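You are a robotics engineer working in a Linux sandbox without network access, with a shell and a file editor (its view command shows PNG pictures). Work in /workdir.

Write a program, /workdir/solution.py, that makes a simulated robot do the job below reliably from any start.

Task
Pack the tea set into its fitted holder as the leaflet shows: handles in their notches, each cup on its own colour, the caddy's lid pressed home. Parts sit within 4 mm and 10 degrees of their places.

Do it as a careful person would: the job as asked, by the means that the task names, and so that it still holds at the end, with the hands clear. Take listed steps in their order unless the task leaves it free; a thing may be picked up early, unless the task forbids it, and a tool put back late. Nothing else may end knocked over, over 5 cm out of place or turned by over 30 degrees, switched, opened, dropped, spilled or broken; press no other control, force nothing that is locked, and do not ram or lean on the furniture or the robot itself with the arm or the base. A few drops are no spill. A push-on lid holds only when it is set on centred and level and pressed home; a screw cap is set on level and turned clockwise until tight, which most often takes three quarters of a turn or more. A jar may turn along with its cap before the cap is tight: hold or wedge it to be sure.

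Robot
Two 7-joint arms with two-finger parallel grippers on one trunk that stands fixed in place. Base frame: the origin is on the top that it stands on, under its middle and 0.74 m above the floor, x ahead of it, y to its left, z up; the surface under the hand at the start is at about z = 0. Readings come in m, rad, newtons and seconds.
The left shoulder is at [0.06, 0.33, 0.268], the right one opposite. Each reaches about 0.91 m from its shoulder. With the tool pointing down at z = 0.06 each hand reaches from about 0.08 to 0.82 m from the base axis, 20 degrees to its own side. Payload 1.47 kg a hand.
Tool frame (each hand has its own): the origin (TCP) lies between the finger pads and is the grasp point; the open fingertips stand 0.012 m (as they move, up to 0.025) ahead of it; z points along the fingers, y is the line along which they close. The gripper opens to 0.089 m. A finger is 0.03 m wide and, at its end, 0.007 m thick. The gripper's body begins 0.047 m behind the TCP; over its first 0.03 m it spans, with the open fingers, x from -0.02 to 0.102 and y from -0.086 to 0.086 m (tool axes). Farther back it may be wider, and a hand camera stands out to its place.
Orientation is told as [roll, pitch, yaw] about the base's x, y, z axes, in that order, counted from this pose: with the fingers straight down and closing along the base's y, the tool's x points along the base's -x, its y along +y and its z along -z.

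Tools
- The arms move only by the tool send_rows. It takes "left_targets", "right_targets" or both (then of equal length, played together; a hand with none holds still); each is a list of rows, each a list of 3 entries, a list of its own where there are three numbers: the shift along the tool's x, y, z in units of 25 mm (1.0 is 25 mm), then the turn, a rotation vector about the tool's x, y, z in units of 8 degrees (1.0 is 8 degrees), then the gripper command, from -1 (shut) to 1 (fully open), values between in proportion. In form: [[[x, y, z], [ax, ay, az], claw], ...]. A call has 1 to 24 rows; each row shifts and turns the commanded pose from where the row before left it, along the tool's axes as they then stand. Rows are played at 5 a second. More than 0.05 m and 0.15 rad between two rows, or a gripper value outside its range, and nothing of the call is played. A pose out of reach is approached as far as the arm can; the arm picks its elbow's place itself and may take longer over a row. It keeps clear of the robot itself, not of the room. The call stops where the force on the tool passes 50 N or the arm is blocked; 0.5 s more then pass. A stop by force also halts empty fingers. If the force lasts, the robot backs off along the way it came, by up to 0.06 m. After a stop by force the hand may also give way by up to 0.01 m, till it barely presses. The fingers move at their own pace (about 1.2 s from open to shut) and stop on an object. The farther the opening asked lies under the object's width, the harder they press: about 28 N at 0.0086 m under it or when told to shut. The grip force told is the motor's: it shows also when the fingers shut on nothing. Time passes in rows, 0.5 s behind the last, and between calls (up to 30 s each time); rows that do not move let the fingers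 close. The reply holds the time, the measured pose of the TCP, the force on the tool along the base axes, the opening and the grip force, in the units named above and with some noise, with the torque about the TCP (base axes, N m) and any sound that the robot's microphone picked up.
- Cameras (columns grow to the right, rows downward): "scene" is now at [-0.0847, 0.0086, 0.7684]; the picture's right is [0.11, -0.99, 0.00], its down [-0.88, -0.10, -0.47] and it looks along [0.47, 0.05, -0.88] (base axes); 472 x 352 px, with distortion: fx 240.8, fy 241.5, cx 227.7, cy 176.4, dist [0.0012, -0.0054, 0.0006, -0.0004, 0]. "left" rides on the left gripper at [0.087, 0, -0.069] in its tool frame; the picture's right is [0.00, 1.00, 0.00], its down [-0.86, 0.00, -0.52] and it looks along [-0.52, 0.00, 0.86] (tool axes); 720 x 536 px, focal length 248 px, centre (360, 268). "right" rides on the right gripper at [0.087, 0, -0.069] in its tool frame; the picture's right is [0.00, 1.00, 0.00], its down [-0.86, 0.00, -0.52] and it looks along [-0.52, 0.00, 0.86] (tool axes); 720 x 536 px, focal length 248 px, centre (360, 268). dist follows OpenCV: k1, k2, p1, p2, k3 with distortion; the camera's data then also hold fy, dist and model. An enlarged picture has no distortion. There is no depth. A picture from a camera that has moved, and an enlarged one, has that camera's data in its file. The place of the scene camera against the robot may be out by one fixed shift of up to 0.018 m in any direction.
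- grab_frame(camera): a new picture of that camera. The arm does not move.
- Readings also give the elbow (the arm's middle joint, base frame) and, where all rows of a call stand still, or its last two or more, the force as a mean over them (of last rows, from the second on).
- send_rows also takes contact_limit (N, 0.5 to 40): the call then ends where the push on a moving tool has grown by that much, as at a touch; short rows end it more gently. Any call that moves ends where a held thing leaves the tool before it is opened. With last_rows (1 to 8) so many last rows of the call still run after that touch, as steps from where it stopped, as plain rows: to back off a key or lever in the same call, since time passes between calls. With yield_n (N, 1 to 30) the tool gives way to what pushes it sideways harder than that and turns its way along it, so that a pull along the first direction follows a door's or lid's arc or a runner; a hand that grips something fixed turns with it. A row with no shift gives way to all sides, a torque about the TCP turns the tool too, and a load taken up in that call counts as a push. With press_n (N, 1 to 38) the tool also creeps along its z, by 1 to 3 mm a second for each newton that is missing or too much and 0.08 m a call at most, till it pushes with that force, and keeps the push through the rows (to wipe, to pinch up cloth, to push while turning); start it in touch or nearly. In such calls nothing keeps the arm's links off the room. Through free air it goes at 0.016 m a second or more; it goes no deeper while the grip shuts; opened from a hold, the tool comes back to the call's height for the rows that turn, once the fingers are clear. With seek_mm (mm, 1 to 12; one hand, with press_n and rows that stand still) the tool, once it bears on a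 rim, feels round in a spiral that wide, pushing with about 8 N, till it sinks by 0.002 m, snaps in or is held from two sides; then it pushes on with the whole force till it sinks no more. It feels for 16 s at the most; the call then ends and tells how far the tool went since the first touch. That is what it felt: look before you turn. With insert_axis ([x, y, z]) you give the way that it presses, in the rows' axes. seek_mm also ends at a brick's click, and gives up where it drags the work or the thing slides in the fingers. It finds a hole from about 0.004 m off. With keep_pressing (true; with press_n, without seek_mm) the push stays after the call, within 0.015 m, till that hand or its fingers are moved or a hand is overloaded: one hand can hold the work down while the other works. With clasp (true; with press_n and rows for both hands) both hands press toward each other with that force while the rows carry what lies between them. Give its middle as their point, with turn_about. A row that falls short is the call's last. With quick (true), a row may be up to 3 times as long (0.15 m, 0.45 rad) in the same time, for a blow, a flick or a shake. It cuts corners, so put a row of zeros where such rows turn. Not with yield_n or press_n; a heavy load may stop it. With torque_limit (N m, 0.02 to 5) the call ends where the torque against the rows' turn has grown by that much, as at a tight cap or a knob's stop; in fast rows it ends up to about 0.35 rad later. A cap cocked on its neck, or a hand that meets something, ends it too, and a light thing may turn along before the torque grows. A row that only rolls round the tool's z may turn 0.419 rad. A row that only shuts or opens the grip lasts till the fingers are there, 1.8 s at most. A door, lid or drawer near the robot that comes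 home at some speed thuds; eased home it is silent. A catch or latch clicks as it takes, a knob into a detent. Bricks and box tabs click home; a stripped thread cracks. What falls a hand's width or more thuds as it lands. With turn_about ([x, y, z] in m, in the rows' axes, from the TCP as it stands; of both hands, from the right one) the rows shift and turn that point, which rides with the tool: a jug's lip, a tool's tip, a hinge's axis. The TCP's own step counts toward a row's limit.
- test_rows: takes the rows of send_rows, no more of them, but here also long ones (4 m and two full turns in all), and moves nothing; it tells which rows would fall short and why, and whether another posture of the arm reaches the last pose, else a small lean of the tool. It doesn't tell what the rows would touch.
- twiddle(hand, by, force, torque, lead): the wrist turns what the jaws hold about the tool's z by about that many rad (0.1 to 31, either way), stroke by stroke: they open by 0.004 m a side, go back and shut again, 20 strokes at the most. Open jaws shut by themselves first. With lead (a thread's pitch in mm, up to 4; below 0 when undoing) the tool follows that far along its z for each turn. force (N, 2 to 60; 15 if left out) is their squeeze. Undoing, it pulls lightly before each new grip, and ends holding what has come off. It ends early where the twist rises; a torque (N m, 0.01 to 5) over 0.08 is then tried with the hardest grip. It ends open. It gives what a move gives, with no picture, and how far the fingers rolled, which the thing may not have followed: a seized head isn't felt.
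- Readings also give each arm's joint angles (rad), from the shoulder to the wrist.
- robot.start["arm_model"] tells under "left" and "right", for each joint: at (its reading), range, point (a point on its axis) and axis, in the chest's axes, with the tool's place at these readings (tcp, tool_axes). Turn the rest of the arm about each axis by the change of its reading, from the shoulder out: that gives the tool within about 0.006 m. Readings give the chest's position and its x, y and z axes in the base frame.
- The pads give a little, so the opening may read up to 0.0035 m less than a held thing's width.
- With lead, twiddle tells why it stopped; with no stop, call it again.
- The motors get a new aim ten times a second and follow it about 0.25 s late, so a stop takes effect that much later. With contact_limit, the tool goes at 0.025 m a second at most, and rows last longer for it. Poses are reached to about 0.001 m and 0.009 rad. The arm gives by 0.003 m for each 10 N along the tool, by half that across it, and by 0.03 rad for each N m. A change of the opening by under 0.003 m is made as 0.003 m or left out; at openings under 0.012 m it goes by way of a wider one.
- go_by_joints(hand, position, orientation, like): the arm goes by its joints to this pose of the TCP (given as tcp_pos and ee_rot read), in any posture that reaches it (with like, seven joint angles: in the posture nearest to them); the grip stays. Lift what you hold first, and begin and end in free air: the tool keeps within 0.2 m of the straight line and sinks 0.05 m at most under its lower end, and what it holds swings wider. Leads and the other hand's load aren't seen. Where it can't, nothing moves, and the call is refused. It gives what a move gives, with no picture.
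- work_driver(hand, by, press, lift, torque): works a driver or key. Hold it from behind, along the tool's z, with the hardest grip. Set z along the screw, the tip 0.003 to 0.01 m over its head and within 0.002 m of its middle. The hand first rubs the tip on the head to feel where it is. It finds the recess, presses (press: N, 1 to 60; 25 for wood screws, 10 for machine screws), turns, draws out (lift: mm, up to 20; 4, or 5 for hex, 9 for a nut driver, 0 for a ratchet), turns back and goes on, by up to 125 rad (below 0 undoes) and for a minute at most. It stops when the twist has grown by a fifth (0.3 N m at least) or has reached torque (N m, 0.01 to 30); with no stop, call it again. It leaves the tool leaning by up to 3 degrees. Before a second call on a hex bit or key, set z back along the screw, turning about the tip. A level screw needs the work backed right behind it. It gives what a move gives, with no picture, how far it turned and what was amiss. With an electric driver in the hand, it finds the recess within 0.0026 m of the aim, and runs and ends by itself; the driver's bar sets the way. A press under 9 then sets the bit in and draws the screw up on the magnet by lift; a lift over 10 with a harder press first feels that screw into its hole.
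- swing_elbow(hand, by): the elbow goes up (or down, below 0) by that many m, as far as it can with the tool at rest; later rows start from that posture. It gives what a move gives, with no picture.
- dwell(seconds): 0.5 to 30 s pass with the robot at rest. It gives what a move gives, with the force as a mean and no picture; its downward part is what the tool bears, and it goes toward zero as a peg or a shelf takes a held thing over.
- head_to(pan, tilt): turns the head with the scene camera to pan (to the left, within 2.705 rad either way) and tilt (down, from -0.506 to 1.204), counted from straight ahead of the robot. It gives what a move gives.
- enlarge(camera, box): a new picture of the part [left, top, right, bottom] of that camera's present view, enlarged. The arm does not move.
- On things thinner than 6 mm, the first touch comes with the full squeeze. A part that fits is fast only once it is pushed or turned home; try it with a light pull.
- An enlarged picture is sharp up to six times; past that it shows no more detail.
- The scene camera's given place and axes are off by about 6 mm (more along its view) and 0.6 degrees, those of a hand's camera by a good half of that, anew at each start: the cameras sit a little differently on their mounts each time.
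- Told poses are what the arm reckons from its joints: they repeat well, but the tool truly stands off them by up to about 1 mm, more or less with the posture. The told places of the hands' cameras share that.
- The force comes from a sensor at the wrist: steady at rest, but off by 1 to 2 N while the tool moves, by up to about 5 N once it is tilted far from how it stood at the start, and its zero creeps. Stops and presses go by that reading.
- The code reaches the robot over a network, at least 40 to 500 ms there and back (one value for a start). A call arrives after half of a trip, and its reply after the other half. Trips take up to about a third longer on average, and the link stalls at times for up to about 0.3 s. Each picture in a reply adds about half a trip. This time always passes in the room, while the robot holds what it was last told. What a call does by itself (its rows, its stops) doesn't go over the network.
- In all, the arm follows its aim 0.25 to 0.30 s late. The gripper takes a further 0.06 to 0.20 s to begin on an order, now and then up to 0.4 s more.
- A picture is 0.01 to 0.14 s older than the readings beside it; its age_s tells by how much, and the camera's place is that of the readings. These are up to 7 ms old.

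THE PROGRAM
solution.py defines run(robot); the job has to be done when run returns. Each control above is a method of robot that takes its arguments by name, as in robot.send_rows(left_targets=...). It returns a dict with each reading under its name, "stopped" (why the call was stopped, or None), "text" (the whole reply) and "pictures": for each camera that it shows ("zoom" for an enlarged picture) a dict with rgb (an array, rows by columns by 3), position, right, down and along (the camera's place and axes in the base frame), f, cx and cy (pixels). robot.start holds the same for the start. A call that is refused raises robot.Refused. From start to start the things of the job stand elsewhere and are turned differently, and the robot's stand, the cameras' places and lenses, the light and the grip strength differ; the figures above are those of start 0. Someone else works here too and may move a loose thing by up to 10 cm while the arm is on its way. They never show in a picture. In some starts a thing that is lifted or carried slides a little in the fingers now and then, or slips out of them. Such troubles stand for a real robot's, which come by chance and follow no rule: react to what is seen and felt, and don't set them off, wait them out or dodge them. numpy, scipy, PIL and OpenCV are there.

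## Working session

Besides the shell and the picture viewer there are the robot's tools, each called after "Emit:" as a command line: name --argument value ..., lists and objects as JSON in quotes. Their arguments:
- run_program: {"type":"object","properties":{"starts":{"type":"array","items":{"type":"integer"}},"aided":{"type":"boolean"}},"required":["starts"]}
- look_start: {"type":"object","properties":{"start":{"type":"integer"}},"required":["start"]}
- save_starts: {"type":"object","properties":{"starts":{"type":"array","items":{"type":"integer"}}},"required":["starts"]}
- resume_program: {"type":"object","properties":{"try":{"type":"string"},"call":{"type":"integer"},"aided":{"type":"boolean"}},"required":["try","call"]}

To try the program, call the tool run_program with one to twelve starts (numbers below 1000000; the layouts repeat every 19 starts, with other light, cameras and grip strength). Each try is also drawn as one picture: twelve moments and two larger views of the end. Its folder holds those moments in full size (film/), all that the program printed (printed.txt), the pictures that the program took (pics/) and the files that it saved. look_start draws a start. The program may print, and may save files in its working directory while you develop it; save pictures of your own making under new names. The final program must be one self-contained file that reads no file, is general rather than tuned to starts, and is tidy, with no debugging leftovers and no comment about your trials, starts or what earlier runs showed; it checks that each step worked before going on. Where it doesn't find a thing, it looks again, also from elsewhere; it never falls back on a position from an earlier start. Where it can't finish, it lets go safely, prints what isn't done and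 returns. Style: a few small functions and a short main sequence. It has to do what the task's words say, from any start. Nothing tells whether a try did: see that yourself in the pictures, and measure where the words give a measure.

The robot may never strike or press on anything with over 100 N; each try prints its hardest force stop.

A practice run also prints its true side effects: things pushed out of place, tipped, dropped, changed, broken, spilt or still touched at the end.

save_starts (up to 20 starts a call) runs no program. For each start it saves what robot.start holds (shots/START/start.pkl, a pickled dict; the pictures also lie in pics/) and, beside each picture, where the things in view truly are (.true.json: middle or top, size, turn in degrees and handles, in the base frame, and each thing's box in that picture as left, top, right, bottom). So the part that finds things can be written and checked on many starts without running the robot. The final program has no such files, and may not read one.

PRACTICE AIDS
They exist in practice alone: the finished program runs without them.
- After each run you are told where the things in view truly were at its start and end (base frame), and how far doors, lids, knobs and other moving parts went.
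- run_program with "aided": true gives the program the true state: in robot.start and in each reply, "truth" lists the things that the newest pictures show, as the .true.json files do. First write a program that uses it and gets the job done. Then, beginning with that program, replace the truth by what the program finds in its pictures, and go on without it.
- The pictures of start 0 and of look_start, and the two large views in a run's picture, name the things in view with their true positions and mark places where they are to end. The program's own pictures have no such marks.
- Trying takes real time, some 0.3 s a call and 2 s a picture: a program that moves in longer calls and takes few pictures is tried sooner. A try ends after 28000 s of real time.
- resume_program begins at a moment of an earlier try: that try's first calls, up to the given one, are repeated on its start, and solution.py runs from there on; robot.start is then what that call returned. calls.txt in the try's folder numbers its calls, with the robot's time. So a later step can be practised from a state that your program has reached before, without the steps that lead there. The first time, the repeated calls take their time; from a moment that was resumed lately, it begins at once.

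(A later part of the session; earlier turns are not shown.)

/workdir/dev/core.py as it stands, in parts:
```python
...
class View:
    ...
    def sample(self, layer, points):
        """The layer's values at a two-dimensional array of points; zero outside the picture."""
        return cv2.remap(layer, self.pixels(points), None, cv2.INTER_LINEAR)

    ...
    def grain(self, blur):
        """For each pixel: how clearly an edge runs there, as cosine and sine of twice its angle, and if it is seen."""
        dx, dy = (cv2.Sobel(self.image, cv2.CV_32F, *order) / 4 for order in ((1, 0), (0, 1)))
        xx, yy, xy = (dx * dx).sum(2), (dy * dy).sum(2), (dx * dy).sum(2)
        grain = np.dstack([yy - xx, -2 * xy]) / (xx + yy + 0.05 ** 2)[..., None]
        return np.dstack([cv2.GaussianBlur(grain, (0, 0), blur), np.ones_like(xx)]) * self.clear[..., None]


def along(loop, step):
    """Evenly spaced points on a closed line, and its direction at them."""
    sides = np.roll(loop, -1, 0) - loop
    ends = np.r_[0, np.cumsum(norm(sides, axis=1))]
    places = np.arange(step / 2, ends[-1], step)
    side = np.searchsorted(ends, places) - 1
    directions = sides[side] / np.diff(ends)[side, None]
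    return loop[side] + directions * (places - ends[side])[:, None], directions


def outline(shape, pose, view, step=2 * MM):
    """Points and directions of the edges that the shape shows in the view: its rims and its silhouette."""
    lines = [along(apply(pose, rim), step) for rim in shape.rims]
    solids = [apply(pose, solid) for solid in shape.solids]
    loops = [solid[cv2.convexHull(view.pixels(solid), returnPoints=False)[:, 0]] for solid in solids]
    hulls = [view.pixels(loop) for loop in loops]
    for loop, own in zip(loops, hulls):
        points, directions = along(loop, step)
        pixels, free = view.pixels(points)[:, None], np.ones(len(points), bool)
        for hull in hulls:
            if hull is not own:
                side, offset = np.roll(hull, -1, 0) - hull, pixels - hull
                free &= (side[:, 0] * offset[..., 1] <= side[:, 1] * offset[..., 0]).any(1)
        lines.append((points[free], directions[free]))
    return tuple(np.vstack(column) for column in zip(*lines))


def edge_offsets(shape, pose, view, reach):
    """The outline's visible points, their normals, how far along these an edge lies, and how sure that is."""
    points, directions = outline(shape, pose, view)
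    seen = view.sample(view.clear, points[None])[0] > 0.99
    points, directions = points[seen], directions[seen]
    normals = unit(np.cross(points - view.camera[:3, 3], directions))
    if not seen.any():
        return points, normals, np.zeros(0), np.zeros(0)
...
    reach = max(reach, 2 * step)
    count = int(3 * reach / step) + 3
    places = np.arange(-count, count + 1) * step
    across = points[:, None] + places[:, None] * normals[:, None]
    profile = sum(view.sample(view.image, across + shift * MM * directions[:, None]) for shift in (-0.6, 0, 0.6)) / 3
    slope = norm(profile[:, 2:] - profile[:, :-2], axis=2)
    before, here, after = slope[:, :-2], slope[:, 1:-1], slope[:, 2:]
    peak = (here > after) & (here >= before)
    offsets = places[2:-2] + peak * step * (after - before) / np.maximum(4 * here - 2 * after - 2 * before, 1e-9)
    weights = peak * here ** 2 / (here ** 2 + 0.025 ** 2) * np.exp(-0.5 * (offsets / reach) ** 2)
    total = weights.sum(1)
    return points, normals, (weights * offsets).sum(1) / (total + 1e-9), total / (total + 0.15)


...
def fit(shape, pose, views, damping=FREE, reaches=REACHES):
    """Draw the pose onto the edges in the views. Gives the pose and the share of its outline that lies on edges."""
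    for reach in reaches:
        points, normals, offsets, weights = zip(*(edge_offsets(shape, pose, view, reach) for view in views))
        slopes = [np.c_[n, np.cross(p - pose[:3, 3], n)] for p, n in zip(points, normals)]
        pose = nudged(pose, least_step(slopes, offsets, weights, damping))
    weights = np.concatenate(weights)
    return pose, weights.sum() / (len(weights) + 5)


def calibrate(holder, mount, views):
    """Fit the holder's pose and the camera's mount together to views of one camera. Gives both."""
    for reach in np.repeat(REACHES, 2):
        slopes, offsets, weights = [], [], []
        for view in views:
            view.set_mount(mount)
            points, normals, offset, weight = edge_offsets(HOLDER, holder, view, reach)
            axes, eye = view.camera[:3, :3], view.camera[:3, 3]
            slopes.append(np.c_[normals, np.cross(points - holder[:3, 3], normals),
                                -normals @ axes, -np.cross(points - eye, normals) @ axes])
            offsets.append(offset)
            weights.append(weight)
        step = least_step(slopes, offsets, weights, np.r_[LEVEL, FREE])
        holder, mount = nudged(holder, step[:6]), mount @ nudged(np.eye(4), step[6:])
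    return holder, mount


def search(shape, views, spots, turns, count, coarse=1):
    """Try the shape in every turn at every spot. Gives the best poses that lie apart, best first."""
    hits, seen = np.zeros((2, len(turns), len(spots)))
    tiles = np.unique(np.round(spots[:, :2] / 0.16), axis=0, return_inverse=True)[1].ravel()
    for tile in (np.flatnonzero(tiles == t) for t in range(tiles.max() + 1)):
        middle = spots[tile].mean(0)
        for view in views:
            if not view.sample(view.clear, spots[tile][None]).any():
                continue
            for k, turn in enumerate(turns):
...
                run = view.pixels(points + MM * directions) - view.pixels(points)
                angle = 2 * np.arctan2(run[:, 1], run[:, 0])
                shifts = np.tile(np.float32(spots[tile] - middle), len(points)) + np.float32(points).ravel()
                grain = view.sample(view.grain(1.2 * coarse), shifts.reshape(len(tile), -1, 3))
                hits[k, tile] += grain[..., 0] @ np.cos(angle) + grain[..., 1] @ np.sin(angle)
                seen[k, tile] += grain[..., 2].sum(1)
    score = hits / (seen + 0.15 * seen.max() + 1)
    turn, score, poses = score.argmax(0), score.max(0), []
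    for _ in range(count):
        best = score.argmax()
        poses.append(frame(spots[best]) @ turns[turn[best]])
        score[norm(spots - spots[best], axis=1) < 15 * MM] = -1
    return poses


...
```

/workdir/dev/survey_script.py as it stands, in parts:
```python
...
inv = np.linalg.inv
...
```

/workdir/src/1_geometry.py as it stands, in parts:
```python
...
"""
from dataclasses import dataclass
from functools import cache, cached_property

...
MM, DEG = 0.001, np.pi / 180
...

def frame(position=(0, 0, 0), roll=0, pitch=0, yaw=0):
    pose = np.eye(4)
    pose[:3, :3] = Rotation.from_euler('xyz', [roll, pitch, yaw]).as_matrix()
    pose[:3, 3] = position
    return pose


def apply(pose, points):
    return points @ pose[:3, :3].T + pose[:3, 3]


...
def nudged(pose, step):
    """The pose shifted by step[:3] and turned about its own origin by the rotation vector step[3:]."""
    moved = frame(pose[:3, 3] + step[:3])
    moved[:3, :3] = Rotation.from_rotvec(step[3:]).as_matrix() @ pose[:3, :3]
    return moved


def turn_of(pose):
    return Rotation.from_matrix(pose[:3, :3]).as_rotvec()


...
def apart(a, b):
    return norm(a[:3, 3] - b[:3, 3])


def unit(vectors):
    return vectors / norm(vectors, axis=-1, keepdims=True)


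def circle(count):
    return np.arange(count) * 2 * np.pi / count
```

```bash
cd /workdir && cat > src/2_shapes.py <<'E'
# ---------------------------------------------------------------- shapes

def ring(radius, z, x=0, y=0, count=48):
    return np.c_[x + radius * np.cos(circle(count)), y + radius * np.sin(circle(count)), np.full(count, z)] * MM


def lathe(*profile):
    return np.vstack([ring(radius, z) for radius, z in profile])


def polygon(corners, z):
    return np.array([(x, y, z) for x, y in corners]) * MM


def rectangle(x0, x1, y0, y1, z):
    return polygon([(x0, y0), (x1, y0), (x1, y1), (x0, y1)], z)


def block(x0, x1, y0, y1, z0, z1):
    return np.vstack([rectangle(x0, x1, y0, y1, z0), rectangle(x0, x1, y0, y1, z1)])


def tube(*knots):
    ball = np.vstack([ring(np.cos(b), np.sin(b), count=12) for b in np.linspace(-1.3, 1.3, 7)])
    balls = [ball * radius + np.array([x, 0, z]) * MM for x, z, radius in knots]
    return [np.vstack(pair) for pair in zip(balls, balls[1:])]


@dataclass(eq=False)
class Shape:
    """Convex solids and visible rims, with the origin in the middle of the foot and any handle toward +x."""
    solids: list
    rims: list
    keyed: bool = False

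    @cached_property
    def surface(self):
        points = []
        for solid in self.solids:
            for a, b, c in solid[ConvexHull(solid).simplices]:
                count = int(max(norm(b - a), norm(c - b), norm(a - c)) / (4 * MM)) + 1
                u, v = np.array(np.triu_indices(count + 1))[..., None] / count
                points.append(u * a + (v - u) * b + (1 - v) * c)
        points = np.vstack(points)
        return points[np.unique(np.round(points / (3 * MM)), axis=0, return_index=True)[1]]


POT_WELL, PITCHER_WELL, CADDY_WELL = (47.9, 81.4), (47.9, -22), (47.9, -103)
CUP_WELLS = [(-26, y) for y in (96, 32, -32, -96)]
HOLDER = Shape([block(-95, 95, -140, 140, -28, 0)],
               [rectangle(-95, 95, -140, 140, 0), rectangle(-83, -64, -66.9, 66.9, 0), ring(29.7, 0, *POT_WELL),
                ring(27.9, 0, *PITCHER_WELL), ring(22.8, 0, *CADDY_WELL), *(ring(20.5, 0, *well) for well in CUP_WELLS)])
LEAFLET = Shape([apply(frame(pitch=-62 * DEG), block(0, 298, -210, 210, 0, 2))], [])
TEAPOT = Shape([lathe((23.6, 0), (27.4, 4), (28.4, 12), (28.6, 24), (28.4, 36), (25.9, 46), (24, 51)),
                *tube((-30, 24.2, 5.5), (-38.8, 31, 5.3), (-44.3, 43, 4.2)),
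                *tube(*[(x, z, 3.36) for x, z in [(27, 40.5), (41.2, 42.3), (46.4, 38.9), (48.2, 33), (48.2, 20),
                                                  (45.7, 13), (40, 10.1), (27, 9.4)]])],
               [ring(20, 51.6)], keyed=True)
PITCHER = Shape([lathe((21.2, 0), (25.2, 5), (26.2, 25), (26.1, 58)),
                 np.vstack([block(24, 43.5, -3.3, 3.3, 13, 41), block(24, 38, -3.3, 3.3, 7.5, 46.2)]),
                 np.array([(-24, 8.8, 58), (-24, -8.8, 58), (-34.1, 0, 58), (-25, 0, 42)]) * MM],
                [ring(26.1, 58), ring(23, 58)], keyed=True)
INFUSER = Shape([lathe((24.1, 31.6), (24.1, 34.9)), lathe((16.4, 0), (18.3, 31))], [ring(24.1, 34.9), ring(16.7, 34.5)])
SIEVE = Shape([lathe((27.7, 13.7), (27.7, 16.7)), lathe((18, 0), (20, 13))], [ring(27.7, 16.7), ring(19.2, 16.4)])
POT_LID = Shape([lathe((23, 6.4), (23, 9)), lathe((6, 13), (7.9, 24.7), (5, 27.6)), lathe((14, 0), (15, 6.4))],
                [ring(7.9, 24.7)])
CADDY = Shape([lathe((20.7, 0), (20.7, 56))], [ring(20.7, 56)])
CADDY_LID = Shape([lathe((23.8, 0), (23.6, 12.8), (22.9, 15.1))], [ring(22.9, 15.1)])
CUP = Shape([lathe((14, 0), (17.2, 3), (20.5, 36))], [ring(20.5, 36), ring(17.7, 36)])
TONG_ARMS = [[(-65, 0), (-65, 3.8 * s), (65, 7.9 * s), (65, 6.1 * s), (-40.6, 0)] for s in (1, -1)]
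TONGS = Shape([np.vstack([polygon(arm, 0), polygon(arm, 14.4)]) for arm in TONG_ARMS],
              [polygon(arm, 14.4) for arm in TONG_ARMS], keyed=True)

# Tints: the logarithms of red, green and blue, less their mean and less the board's tint.
CLAY, STEEL, PORCELAIN, BAMBOO = (0.19, -0.11, -0.08), (-0.2, -0.04, 0.24), (-0.16, -0.01, 0.17), (0.05, 0.04, -0.09)
RED, TEA, GOLD = (0.5, -0.3, -0.2), (-0.18, 0.05, 0.13), (0.21, 0.18, -0.39)
CUP_TINTS = {'white': (-0.2, -0.02, 0.22), 'green': (-0.33, 0.11, 0.22), 'blue': (-0.45, -0.09, 0.54),
             'yellow': (0.18, 0.14, -0.32)}


@dataclass(eq=False)
class Part:
    name: str
    shape: Shape
    tints: tuple
    width: float            # between the finger pads
    height: float           # of the grip over the foot
    depth: float            # of the fingertips past the grip
    sunk: float             # of the foot under the top of what it sits in
    gap: float = 0          # over the seat at release, where the fingertips would meet the seat's rim
    well: tuple = (0, 0)    # the seat's place on the holder
    base: 'Part' = None     # the part that it sits in, if not the holder
    pose: np.ndarray = None
    packed: bool = False


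def tea_set():
    """The parts, in the leaflet's order."""
    teapot = Part('teapot', TEAPOT, (CLAY,), 57, 30, 10, 14, well=POT_WELL)
    pitcher = Part('pitcher', PITCHER, (PORCELAIN,), 52.4, 42, 14, 14, well=PITCHER_WELL)
    infuser = Part('infuser', INFUSER, (STEEL,), 48.2, 33.2, 4.5, 31.6, gap=3, base=teapot)
    sieve = Part('sieve', SIEVE, (STEEL,), 55.4, 15.2, 4.5, 13.7, gap=2, base=pitcher)
    pot_lid = Part('teapot lid', POT_LID, (CLAY,), 15.8, 24.5, 7, 6.4, base=infuser)
    caddy = Part('caddy', CADDY, (RED, TEA), 41.4, 44, 14, 14, well=CADDY_WELL)
    caddy_lid = Part('caddy lid', CADDY_LID, (GOLD,), 47.4, 11.5, 5, 12, base=caddy)
    cups = [Part(colour + ' cup', CUP, (tint,), 40.6, 34, 12, 14) for colour, tint in CUP_TINTS.items()]
    tongs = Part('tongs', TONGS, (BAMBOO,), 12.6, 12.5, 4.5, 10, gap=4, well=(-73.5, 0))
    return [teapot, pitcher, infuser, sieve, pot_lid, caddy, caddy_lid, *cups, tongs]


E
cat > src/3_vision.py <<'E'
# ---------------------------------------------------------------- seeing

class View:
    """A hand camera's picture. Blinds are solids that hide what lies behind them."""

    def __init__(self, picture, hand, blinds=()):
        self.hand = hand
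        self.told = frame(picture['position'])
        self.told[:3, :3] = Rotation.from_matrix(np.c_[picture['right'], picture['down'], picture['along']]).as_matrix()
        focal = picture['f']
        self.lens = np.array([[focal, 0, picture['cx'] - 0.5, 0], [0, focal, picture['cy'] - 0.5, 0], [0, 0, 1, 0]])
        self.set_mount(hand.mount)
        self.rgb = np.asarray(picture['rgb'], np.float32) / 255
        self.image = cv2.GaussianBlur(np.sqrt(self.rgb), (0, 0), 0.8)
        self.clear = np.pad(np.ones(np.array(self.rgb.shape[:2]) - 8, np.float32), 4)
        self.floor, self.layers = -1, {}
        self.hide(blinds)

    def set_mount(self, mount):
        self.camera = self.told @ mount
        self.projection = self.lens @ inv(self.camera)

    def hide(self, blinds):
        for solid in blinds:
            if apply(inv(self.camera), solid)[:, 2].min() > 0.005:
                hull = cv2.convexHull(self.pixels(solid)).astype(np.int32)
                cv2.fillConvexPoly(self.clear, hull, 0)
                cv2.polylines(self.clear, [hull], True, 0, 5)

    def without(self, blinds=(), floor=-1):
        """The same view with more hidden: what lies behind the blinds or lower than the floor."""
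        view = copy(self)
        view.clear, view.floor, view.layers = self.clear.copy(), floor, {}
        view.hide(blinds)
        return view

    def pixels(self, points):
        flat = np.asarray(points, np.float32).reshape(-1, 1, 3)
        return cv2.perspectiveTransform(flat, self.projection).reshape(*points.shape[:-1], 2)

    def sample(self, layer, points):
        """The layer's values at a two-dimensional array of points; zero outside the picture."""
        return cv2.remap(layer, self.pixels(points), None, cv2.INTER_LINEAR)

    def sees(self, points):
        return (self.sample(self.clear, points[None])[0] > 0.99) & (points[:, 2] > self.floor)

    def grain(self, blur):
        """For each pixel: how clearly an edge runs there, as cosine and sine of twice its angle, and if it is seen."""
        if blur not in self.layers:
            dx, dy = (cv2.Sobel(self.image, cv2.CV_32F, *order) / 4 for order in ((1, 0), (0, 1)))
            xx, yy, xy = (dx * dx).sum(2), (dy * dy).sum(2), (dx * dy).sum(2)
            grain = cv2.GaussianBlur(np.dstack([yy - xx, -2 * xy]) / (xx + yy + 0.04 ** 2)[..., None], (0, 0), blur)
            self.layers[blur] = np.dstack([grain, np.ones_like(xx)]) * self.clear[..., None]
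        return self.layers[blur]

    @cached_property
    def tint(self):
        logs = np.log(cv2.GaussianBlur(self.rgb, (0, 0), 1.5) + 0.02)
        return logs - logs.mean(2, keepdims=True)

    def likeness(self, tints):
        """For each pixel, from 0 to 1: how much it looks like one of the tints."""
        if tints not in self.layers:
            near = [norm(self.tint - self.hand.board_tint - tint, axis=2) / (0.06 + 0.25 * norm(tint)) for tint in tints]
            self.layers[tints] = np.float32(1 / (1 + np.min(near, axis=0) ** 4))
        return self.layers[tints]


def gather(views, layer_of, points):
    """The values of each view's layer at those of the points that it sees."""
    return np.concatenate([view.sample(layer_of(view), points[None])[0][view.sees(points)] for view in views])


def along(loop, step):
    """Evenly spaced points on a closed line, and its direction at them."""
    sides = np.roll(loop, -1, 0) - loop
    ends = np.r_[0, np.cumsum(norm(sides, axis=1))]
    places = np.arange(step / 2, ends[-1], step)
    side = np.searchsorted(ends, places) - 1
    directions = sides[side] / np.diff(ends)[side, None]
    return loop[side] + directions * (places - ends[side])[:, None], directions


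def outline(shape, pose, view, step=2 * MM):
    """Points and directions of the edges that the shape shows in the view: its rims and its silhouette."""
    lines = [along(apply(pose, rim), step) for rim in shape.rims]
    solids = [apply(pose, solid) for solid in shape.solids]
    loops = [solid[cv2.convexHull(view.pixels(solid), returnPoints=False)[:, 0]] for solid in solids]
    hulls = [view.pixels(loop) for loop in loops]
    for loop, own in zip(loops, hulls):
        points, directions = along(loop, step)
        pixels, free = view.pixels(points)[:, None], np.ones(len(points), bool)
        for hull in hulls:
            if hull is not own:
                side, offset = np.roll(hull, -1, 0) - hull, pixels - hull
                free &= (side[:, 0] * offset[..., 1] <= side[:, 1] * offset[..., 0]).any(1)
        lines.append((points[free], directions[free]))
    return tuple(np.vstack(column) for column in zip(*lines))


def edge_offsets(shape, pose, view, reach):
    """The outline's visible points, their normals, how far along these an edge lies, and how sure that is."""
    points, directions = outline(shape, pose, view)
    seen = view.sees(points)
    points, directions = points[seen], directions[seen]
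    normals = unit(np.cross(points - view.camera[:3, 3], directions))
    if not seen.any():
        return points, normals, np.zeros(0), np.zeros(0)
    step = apart(pose, view.camera) / view.lens[0, 0] / 2
    reach = max(reach, 2 * step)
    count = int(3 * reach / step) + 3
    places = np.arange(-count, count + 1) * step
    across = points[:, None] + places[:, None] * normals[:, None]
    profile = sum(view.sample(view.image, across + shift * MM * directions[:, None]) for shift in (-0.6, 0, 0.6)) / 3
    slope = norm(profile[:, 2:] - profile[:, :-2], axis=2)
    before, here, after = slope[:, :-2], slope[:, 1:-1], slope[:, 2:]
    peak = (here > after) & (here >= before)
    offsets = places[2:-2] + peak * step * (after - before) / np.maximum(4 * here - 2 * after - 2 * before, 1e-9)
    weights = peak * here ** 2 / (here ** 2 + 0.025 ** 2) * np.exp(-0.5 * (offsets / reach) ** 2)
    total = weights.sum(1)
    return points, normals, (weights * offsets).sum(1) / (total + 1e-9), total / (total + 0.15)


def least_step(slopes, offsets, weights, damping):
    slopes, offsets, weights = np.vstack(slopes), np.concatenate(offsets), np.concatenate(weights)
    return np.linalg.solve(slopes.T @ (slopes * weights[:, None]) + np.diag(damping), slopes.T @ (weights * offsets))


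FREE = np.array([0.1, 0.1, 0.1, 1e-4, 1e-4, 1e-4])
LEVEL = np.array([0.1, 0.1, 1e9, 1e9, 1e9, 1e-4])
REACHES = np.array([2.5, 2, 1.5, 1.5, 1, 1, 0.7, 0.5, 0.4, 0.4]) * MM


def fit(shape, pose, views, damping=FREE, reaches=REACHES):
    """Draw the pose onto the edges in the views. Gives the pose and the share of its outline that lies on edges."""
    for reach in reaches:
        points, normals, offsets, weights = zip(*(edge_offsets(shape, pose, view, reach) for view in views))
        slopes = [np.c_[n, np.cross(p - pose[:3, 3], n)] for p, n in zip(points, normals)]
        pose = nudged(pose, least_step(slopes, offsets, weights, damping))
    weights = np.concatenate(weights)
    return pose, weights.sum() / (len(weights) + 5)


def match(part, pose, views):
    """Fit a part to the views. Gives its pose and a score for outline and colour."""
    pose, score = fit(part.shape, pose, views)
    likeness = gather(views, lambda view: view.likeness(part.tints), apply(pose, part.shape.surface))
    return pose, score * min(1, 0.5 + likeness.sum() / (len(likeness) + 1))


def search(shape, views, spots, turns, count=3, coarse=1):
    """Try the shape in every turn at every spot. Gives the best poses that lie apart, best first."""
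    hits, seen = np.zeros((2, len(turns), len(spots)))
    tiles = np.unique(np.round(spots[:, :2] / 0.16), axis=0, return_inverse=True)[1].ravel()
    for tile in (np.flatnonzero(tiles == number) for number in range(tiles.max() + 1)):
        middle = spots[tile].mean(0)
        for view in (view for view in views if shape is LEAFLET or view.sees(spots[tile]).any()):
            for k, turn in enumerate(turns):
                points, directions = outline(shape, frame(middle) @ turn, view, 7 * MM * coarse)
                run = view.pixels(points + MM * directions) - view.pixels(points)
                angle = 2 * np.arctan2(run[:, 1], run[:, 0])
                shifted = np.tile(np.float32(spots[tile] - middle), len(points)) + np.float32(points).ravel()
                grain = view.sample(view.grain(1.2 * coarse), shifted.reshape(len(tile), -1, 3))
                hits[k, tile] += grain[..., 0] @ np.cos(angle) + grain[..., 1] @ np.sin(angle)
                seen[k, tile] += grain[..., 2].sum(1)
    score = hits / (seen + 0.1 * seen.max() + 1)
    turn, score, poses = score.argmax(0), score.max(0), []
    while len(poses) < count and score.max() > -1:
        best = score.argmax()
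        poses.append(frame(spots[best]) @ turns[turn[best]])
        score[norm(spots - spots[best], axis=1) < 15 * MM] = -1
    return poses


def grid(x0, x1, y0, y1, z, step):
    x, y = np.meshgrid(np.arange(x0, x1, step), np.arange(y0, y1, step))
    return np.c_[x.ravel(), y.ravel(), np.full(x.size, z)]


def spins(count):
    return [frame(yaw=angle) for angle in circle(count)]


def tilts(*cones):
    """Turns that tip a thing by each of the angles, in so many directions."""
    return [spin @ frame(pitch=angle * DEG) @ spin.T for angle, count in cones for spin in spins(count)]


def promising(part, views, spots, count=2500):
    """The spots at which the views show the part's colour, with edges round about."""
    middles = np.array_split(spots + (0, 0, part.shape.surface[:, 2].mean()), len(spots) // 30000 + 1)
    total = np.zeros((len(spots), 2))
    for view in views:
        edges = cv2.GaussianBlur(norm(view.grain(1.2)[..., :2], axis=2), (0, 0), 14)
        layer = np.dstack([edges * cv2.GaussianBlur(view.likeness(part.tints), (0, 0), 5) * view.clear, view.clear])
        total += np.vstack([view.sample(layer, points[None])[0] for points in middles])
    return spots[np.argsort(-total[:, 0] / (total[:, 1] + 0.3))[:count]]


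def sightings(part, views, spots):
    """Poses in which the part may stand at the spots, each with its score."""
    shape, spots = part.shape, promising(part, views, spots)
    if shape is TONGS:
        return [match(part, pose, views) for pose in search(shape, views, spots, spins(90), coarse=1.5)]
    body = Shape(shape.solids[:1], shape.rims) if shape.keyed else shape
    poses = search(body, views, spots, tilts((0, 1), (13, 6), (24, 10)), count=4)
    if shape.keyed:
        poses = [fit(body, pose, views)[0] for pose in poses]
        poses = [search(shape, views, pose[None, :3, 3], [frame(-pose[:3, 3]) @ pose @ spin for spin in spins(60)])[0]
                 for pose in poses]
    return [match(part, pose, views) for pose in poses]


def find_rigid(shape, views, spots, turns, damping):
    """The best pose of a large thing, and its score."""
    poses = search(shape, views, spots, turns, coarse=2.5)
    return max((fit(shape, pose, views, damping, np.r_[4 * MM, 4 * MM, 3 * MM, REACHES]) for pose in poses),
               key=lambda found: found[1])


def calibrate(holder, mount, views):
    """Fit the holder's pose and the camera's mount together to views of one camera. Gives both."""
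    for reach in np.repeat(REACHES, 2):
        slopes, offsets, weights = [], [], []
        for view in views:
            view.set_mount(mount)
            points, normals, offset, weight = edge_offsets(HOLDER, holder, view, reach)
            axes, eye = view.camera[:3, :3], view.camera[:3, 3]
            slopes.append(np.c_[normals, np.cross(points - holder[:3, 3], normals),
                                -normals @ axes, -np.cross(points - eye, normals) @ axes])
            offsets.append(offset)
            weights.append(weight)
        step = least_step(slopes, offsets, weights, np.r_[LEVEL, FREE])
        holder, mount = nudged(holder, step[:6]), mount @ nudged(np.eye(4), step[6:])
    return holder, mount


E
sed -i 's/^from dataclasses import dataclass/from copy import copy\nfrom dataclasses import dataclass/; s/import cache, cached_property/import cached_property/' src/1_geometry.py
cat src/[1-3]_*.py > dev/core.py
cat > dev/t_parts.py <<'E'
import sys,pickle,time,types; sys.path.insert(0,'dev')
from core import *
cv2.setNumThreads(1)
M=pickle.load(open('dev/mounts.pkl','rb'))
NAMES={'teapot':'clay teapot','pitcher':'white pitcher','infuser':'deep infuser','sieve':'shallow sieve','teapot lid':'clay teapot lid','caddy':'red tea caddy','caddy lid':'gold caddy lid','tongs':'bamboo tongs',**{c+' cup':f'small {c} cup' for c in CUP_TINTS}}
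def middle(part,pose):
    P=np.vstack(part.shape.solids); return apply(pose,(P.max(0)+P.min(0))/2)
def load(s,side):
    V=pickle.load(open(f'runs/007_start{s}/views.pkl','rb')); tr={t['name']:t for v in V for t in v['truth']}
    H,m=M[s][side]; hand=types.SimpleNamespace(mount=m)
    views=[View(v['pic'],hand) for v in V if v['side']==side]
    hand.board_tint=np.median(gather(views,lambda v:v.tint,apply(H,along(rectangle(-110,110,-180,180,-28),5*MM)[0])),0)
    return tr,H,views
if __name__=='__main__':
  for s in map(int,sys.argv[1:]):
    res={}; t0=time.time(); parts=tea_set(); lf=[]
    for side in ('left','right'):
        tr,H,views=load(s,side)
        spots=grid(.04,.57,-.62,.62,4.5*MM,2.5*MM)
        spots=spots[(np.abs(apply(inv(H),spots))[:,:2]>[.105,.15]).any(1)]
        for p in parts: res.setdefault(p.name,[]).extend(sightings(p,views,spots))
        L,q=find_rigid(LEAFLET,views,grid(.4,.7,-.3,.3,0,7*MM),[frame(yaw=a*DEG) for a in range(-30,31,3)],LEVEL)
        lf.append((np.round(L[:2,3]*1e3-[0,tr['tea set leaflet']['centre'][1]*1e3]).tolist(),round(turn_of(L)[2]/DEG),round(float(q),2)))
    line=[]
    for p in parts:
        c=res[p.name]; d=np.array([norm(middle(p,T)-tr[NAMES[p.name]]['centre']) for T,q in c]); q=np.array([q for T,q in c])
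        ok=np.array([-.005<apply(T,p.shape.surface)[:,2].min()<.011 for T,_ in c])
        line.append('%02d/%02d'%(100*q[d<.005].max(initial=0),100*q[(d>.012)&ok].max(initial=0)))
    print(s,round(time.time()-t0),' '.join(line),lf,flush=True)
E
echo "      pot   pitch infus sieve plid  caddy glid  white green blue  yell  tongs"; (timeout 570 python dev/t_parts.py 19 20 21 24 25 27 & timeout 570 python dev/t_parts.py 22 23 26 28 29 30; wait)
```

```text
      pot   pitch infus sieve plid  caddy glid  white green blue  yell  tongs
22 28 81/36 84/47 82/65 77/68 81/58 85/66 83/54 85/69 83/68 00/50 82/00 85/80 [([531.0, 1.0], 1, 0.84), ([529.0, 4.0], 1, 0.85)]
19 28 82/37 84/47 84/65 82/72 82/51 85/73 85/51 85/72 85/77 73/55 77/00 83/72 [([535.0, -13.0], 0, 0.84), ([536.0, 3.0], 0, 0.85)]
23 27 81/00 84/70 83/76 83/63 77/59 84/69 82/48 85/66 82/69 69/49 74/36 85/79 [([509.0, 150.0], 0, 0.72), ([540.0, 1.0], 0, 0.78)]
20 28 84/00 84/65 83/71 81/73 80/68 85/69 85/44 84/69 81/70 73/52 80/00 86/72 [([534.0, 2.0], 0, 0.81), ([536.0, 10.0], 1, 0.82)]
26 21 76/52 82/70 79/67 72/75 79/55 82/71 79/50 85/70 79/68 75/52 69/00 85/75 [([533.0, 3.0], 1, 0.78), ([534.0, -1.0], 0, 0.8)]
21 22 84/00 85/69 84/71 84/75 81/73 82/73 85/34 86/00 83/66 00/50 81/00 86/75 [([533.0, 1.0], 0, 0.83), ([535.0, -1.0], 0, 0.84)]
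28 21 82/00 84/65 83/67 78/68 82/55 84/66 85/60 82/65 81/68 67/73 80/37 78/72 [([538.0, 26.0], -1, 0.83), ([537.0, -0.0], 0, 0.84)]
24 21 83/00 83/59 82/62 80/70 83/74 84/71 82/59 84/71 75/68 60/51 83/56 85/74 [([532.0, -0.0], 1, 0.84), ([534.0, 1.0], 0, 0.82)]
29 20 84/35 00/70 83/63 81/61 81/58 81/70 83/49 82/72 74/67 57/49 69/30 81/70 [([532.0, -2.0], 0, 0.81), ([536.0, 0.0], 0, 0.83)]
25 22 82/00 84/71 82/67 80/78 60/63 84/68 83/53 85/73 84/65 64/51 79/51 86/78 [([534.0, -2.0], 0, 0.84), ([533.0, -4.0], 0, 0.78)]
30 21 83/36 85/69 85/66 82/72 82/55 83/69 78/60 83/77 83/66 67/49 82/35 85/79 [([537.0, 8.0], -1, 0.83), ([537.0, 2.0], 0, 0.8)]
27 20 83/38 84/57 82/67 80/64 81/60 85/69 84/39 84/71 84/68 61/53 82/38 81/72 [([534.0, -5.0], 0, 0.82), ([534.0, 1.0], 0, 0.83)]
```

```bash
cd /workdir && cat > /tmp/c.py <<'E'
import sys,pickle,collections; sys.path.insert(0,'dev')
from t_parts import *
from scipy.cluster.vq import kmeans2
acc=collections.defaultdict(list); bg=[]
for s in range(19,31):
    for side in ('left','right'):
        tr,H,views=load(s,side); ref=views[0].hand.board_tint
        bg.append(np.median(gather(views,lambda v:v.tint,grid(.1,.16,-.2,.2,0,.01)),0)-ref)
        for p in tea_set():
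            t=tr[NAMES[p.name]]
            if t['tilt']>3 or t['centre'][1]*(1 if side=='left' else -1)<-.05: continue
            mid=middle(p,np.eye(4)); mid[2]=0
            T=frame([*t['centre'][:2],t['foot_top_z'][0]],yaw=t['yaw']*DEG)@frame(-mid)
            c=p.shape.surface.mean(0)
            acc[p.name].append(gather(views,lambda v:v.tint,apply(T,c+(p.shape.surface-c)*.85))-ref)
np.set_printoptions(precision=2,suppress=True,linewidth=170)
print('table',np.mean(bg,0),np.std(bg,0))
for k,a in acc.items():
    a=np.vstack(a).astype(float); c,l=kmeans2(a,3,seed=1,minit='++')
    print('%-11s'%k,' '.join('%s %d%% r%.2f'%(c[i],100*(l==i).mean(),np.percentile(norm(a[l==i]-c[i],axis=1),80)) for i in np.argsort(-np.bincount(l))))
E
python /tmp/c.py
```

```text
table [-0.18 -0.02  0.2 ] [0.01 0.   0.01]
teapot      [ 0.26 -0.12 -0.15] 58% r0.10 [ 0.09 -0.12  0.03] 32% r0.12 [ 0.51 -0.21 -0.3 ] 8% r0.17
pitcher     [-0.19 -0.02  0.21] 63% r0.05 [-0.08 -0.01  0.08] 27% r0.08 [ 0.12  0.02 -0.15] 8% r0.11
sieve       [-0.22 -0.04  0.26] 48% r0.02 [-0.2  -0.04  0.23] 36% r0.02 [-0.15 -0.03  0.17] 15% r0.03
teapot lid  [ 0.18 -0.13 -0.05] 45% r0.05 [ 0.26 -0.13 -0.13] 31% r0.05 [ 0.08 -0.12  0.04] 22% r0.07
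tongs       [-0.01  0.03 -0.02] 43% r0.05 [ 0.06  0.05 -0.11] 32% r0.06 [ 0.15  0.07 -0.23] 23% r0.07
caddy       [-0.19  0.04  0.14] 47% r0.05 [ 0.59 -0.22 -0.37] 40% r0.21 [ 0.26 -0.18 -0.08] 12% r0.22
white cup   [-0.2  -0.02  0.22] 48% r0.03 [-0.24 -0.03  0.27] 36% r0.03 [-0.07 -0.01  0.08] 14% r0.08
green cup   [-0.4   0.17  0.22] 46% r0.06 [-0.33  0.08  0.25] 35% r0.09 [-0.12  0.1   0.02] 18% r0.11
blue cup    [-0.85 -0.09  0.93] 39% r0.12 [-0.49 -0.11  0.6 ] 30% r0.16 [-0.24 -0.09  0.33] 29% r0.17
yellow cup  [ 0.21  0.16 -0.38] 43% r0.21 [ 0.52  0.4  -0.93] 33% r0.21 [-0.08  0.03  0.05] 23% r0.26
infuser     [-0.23 -0.04  0.27] 56% r0.03 [-0.18 -0.03  0.22] 38% r0.03 [-0.07 -0.02  0.09] 4% r0.08
caddy lid   [ 0.18  0.18 -0.36] 49% r0.12 [ 0.34  0.22 -0.57] 29% r0.12 [-0.14  0.09  0.05] 20% r0.23
```

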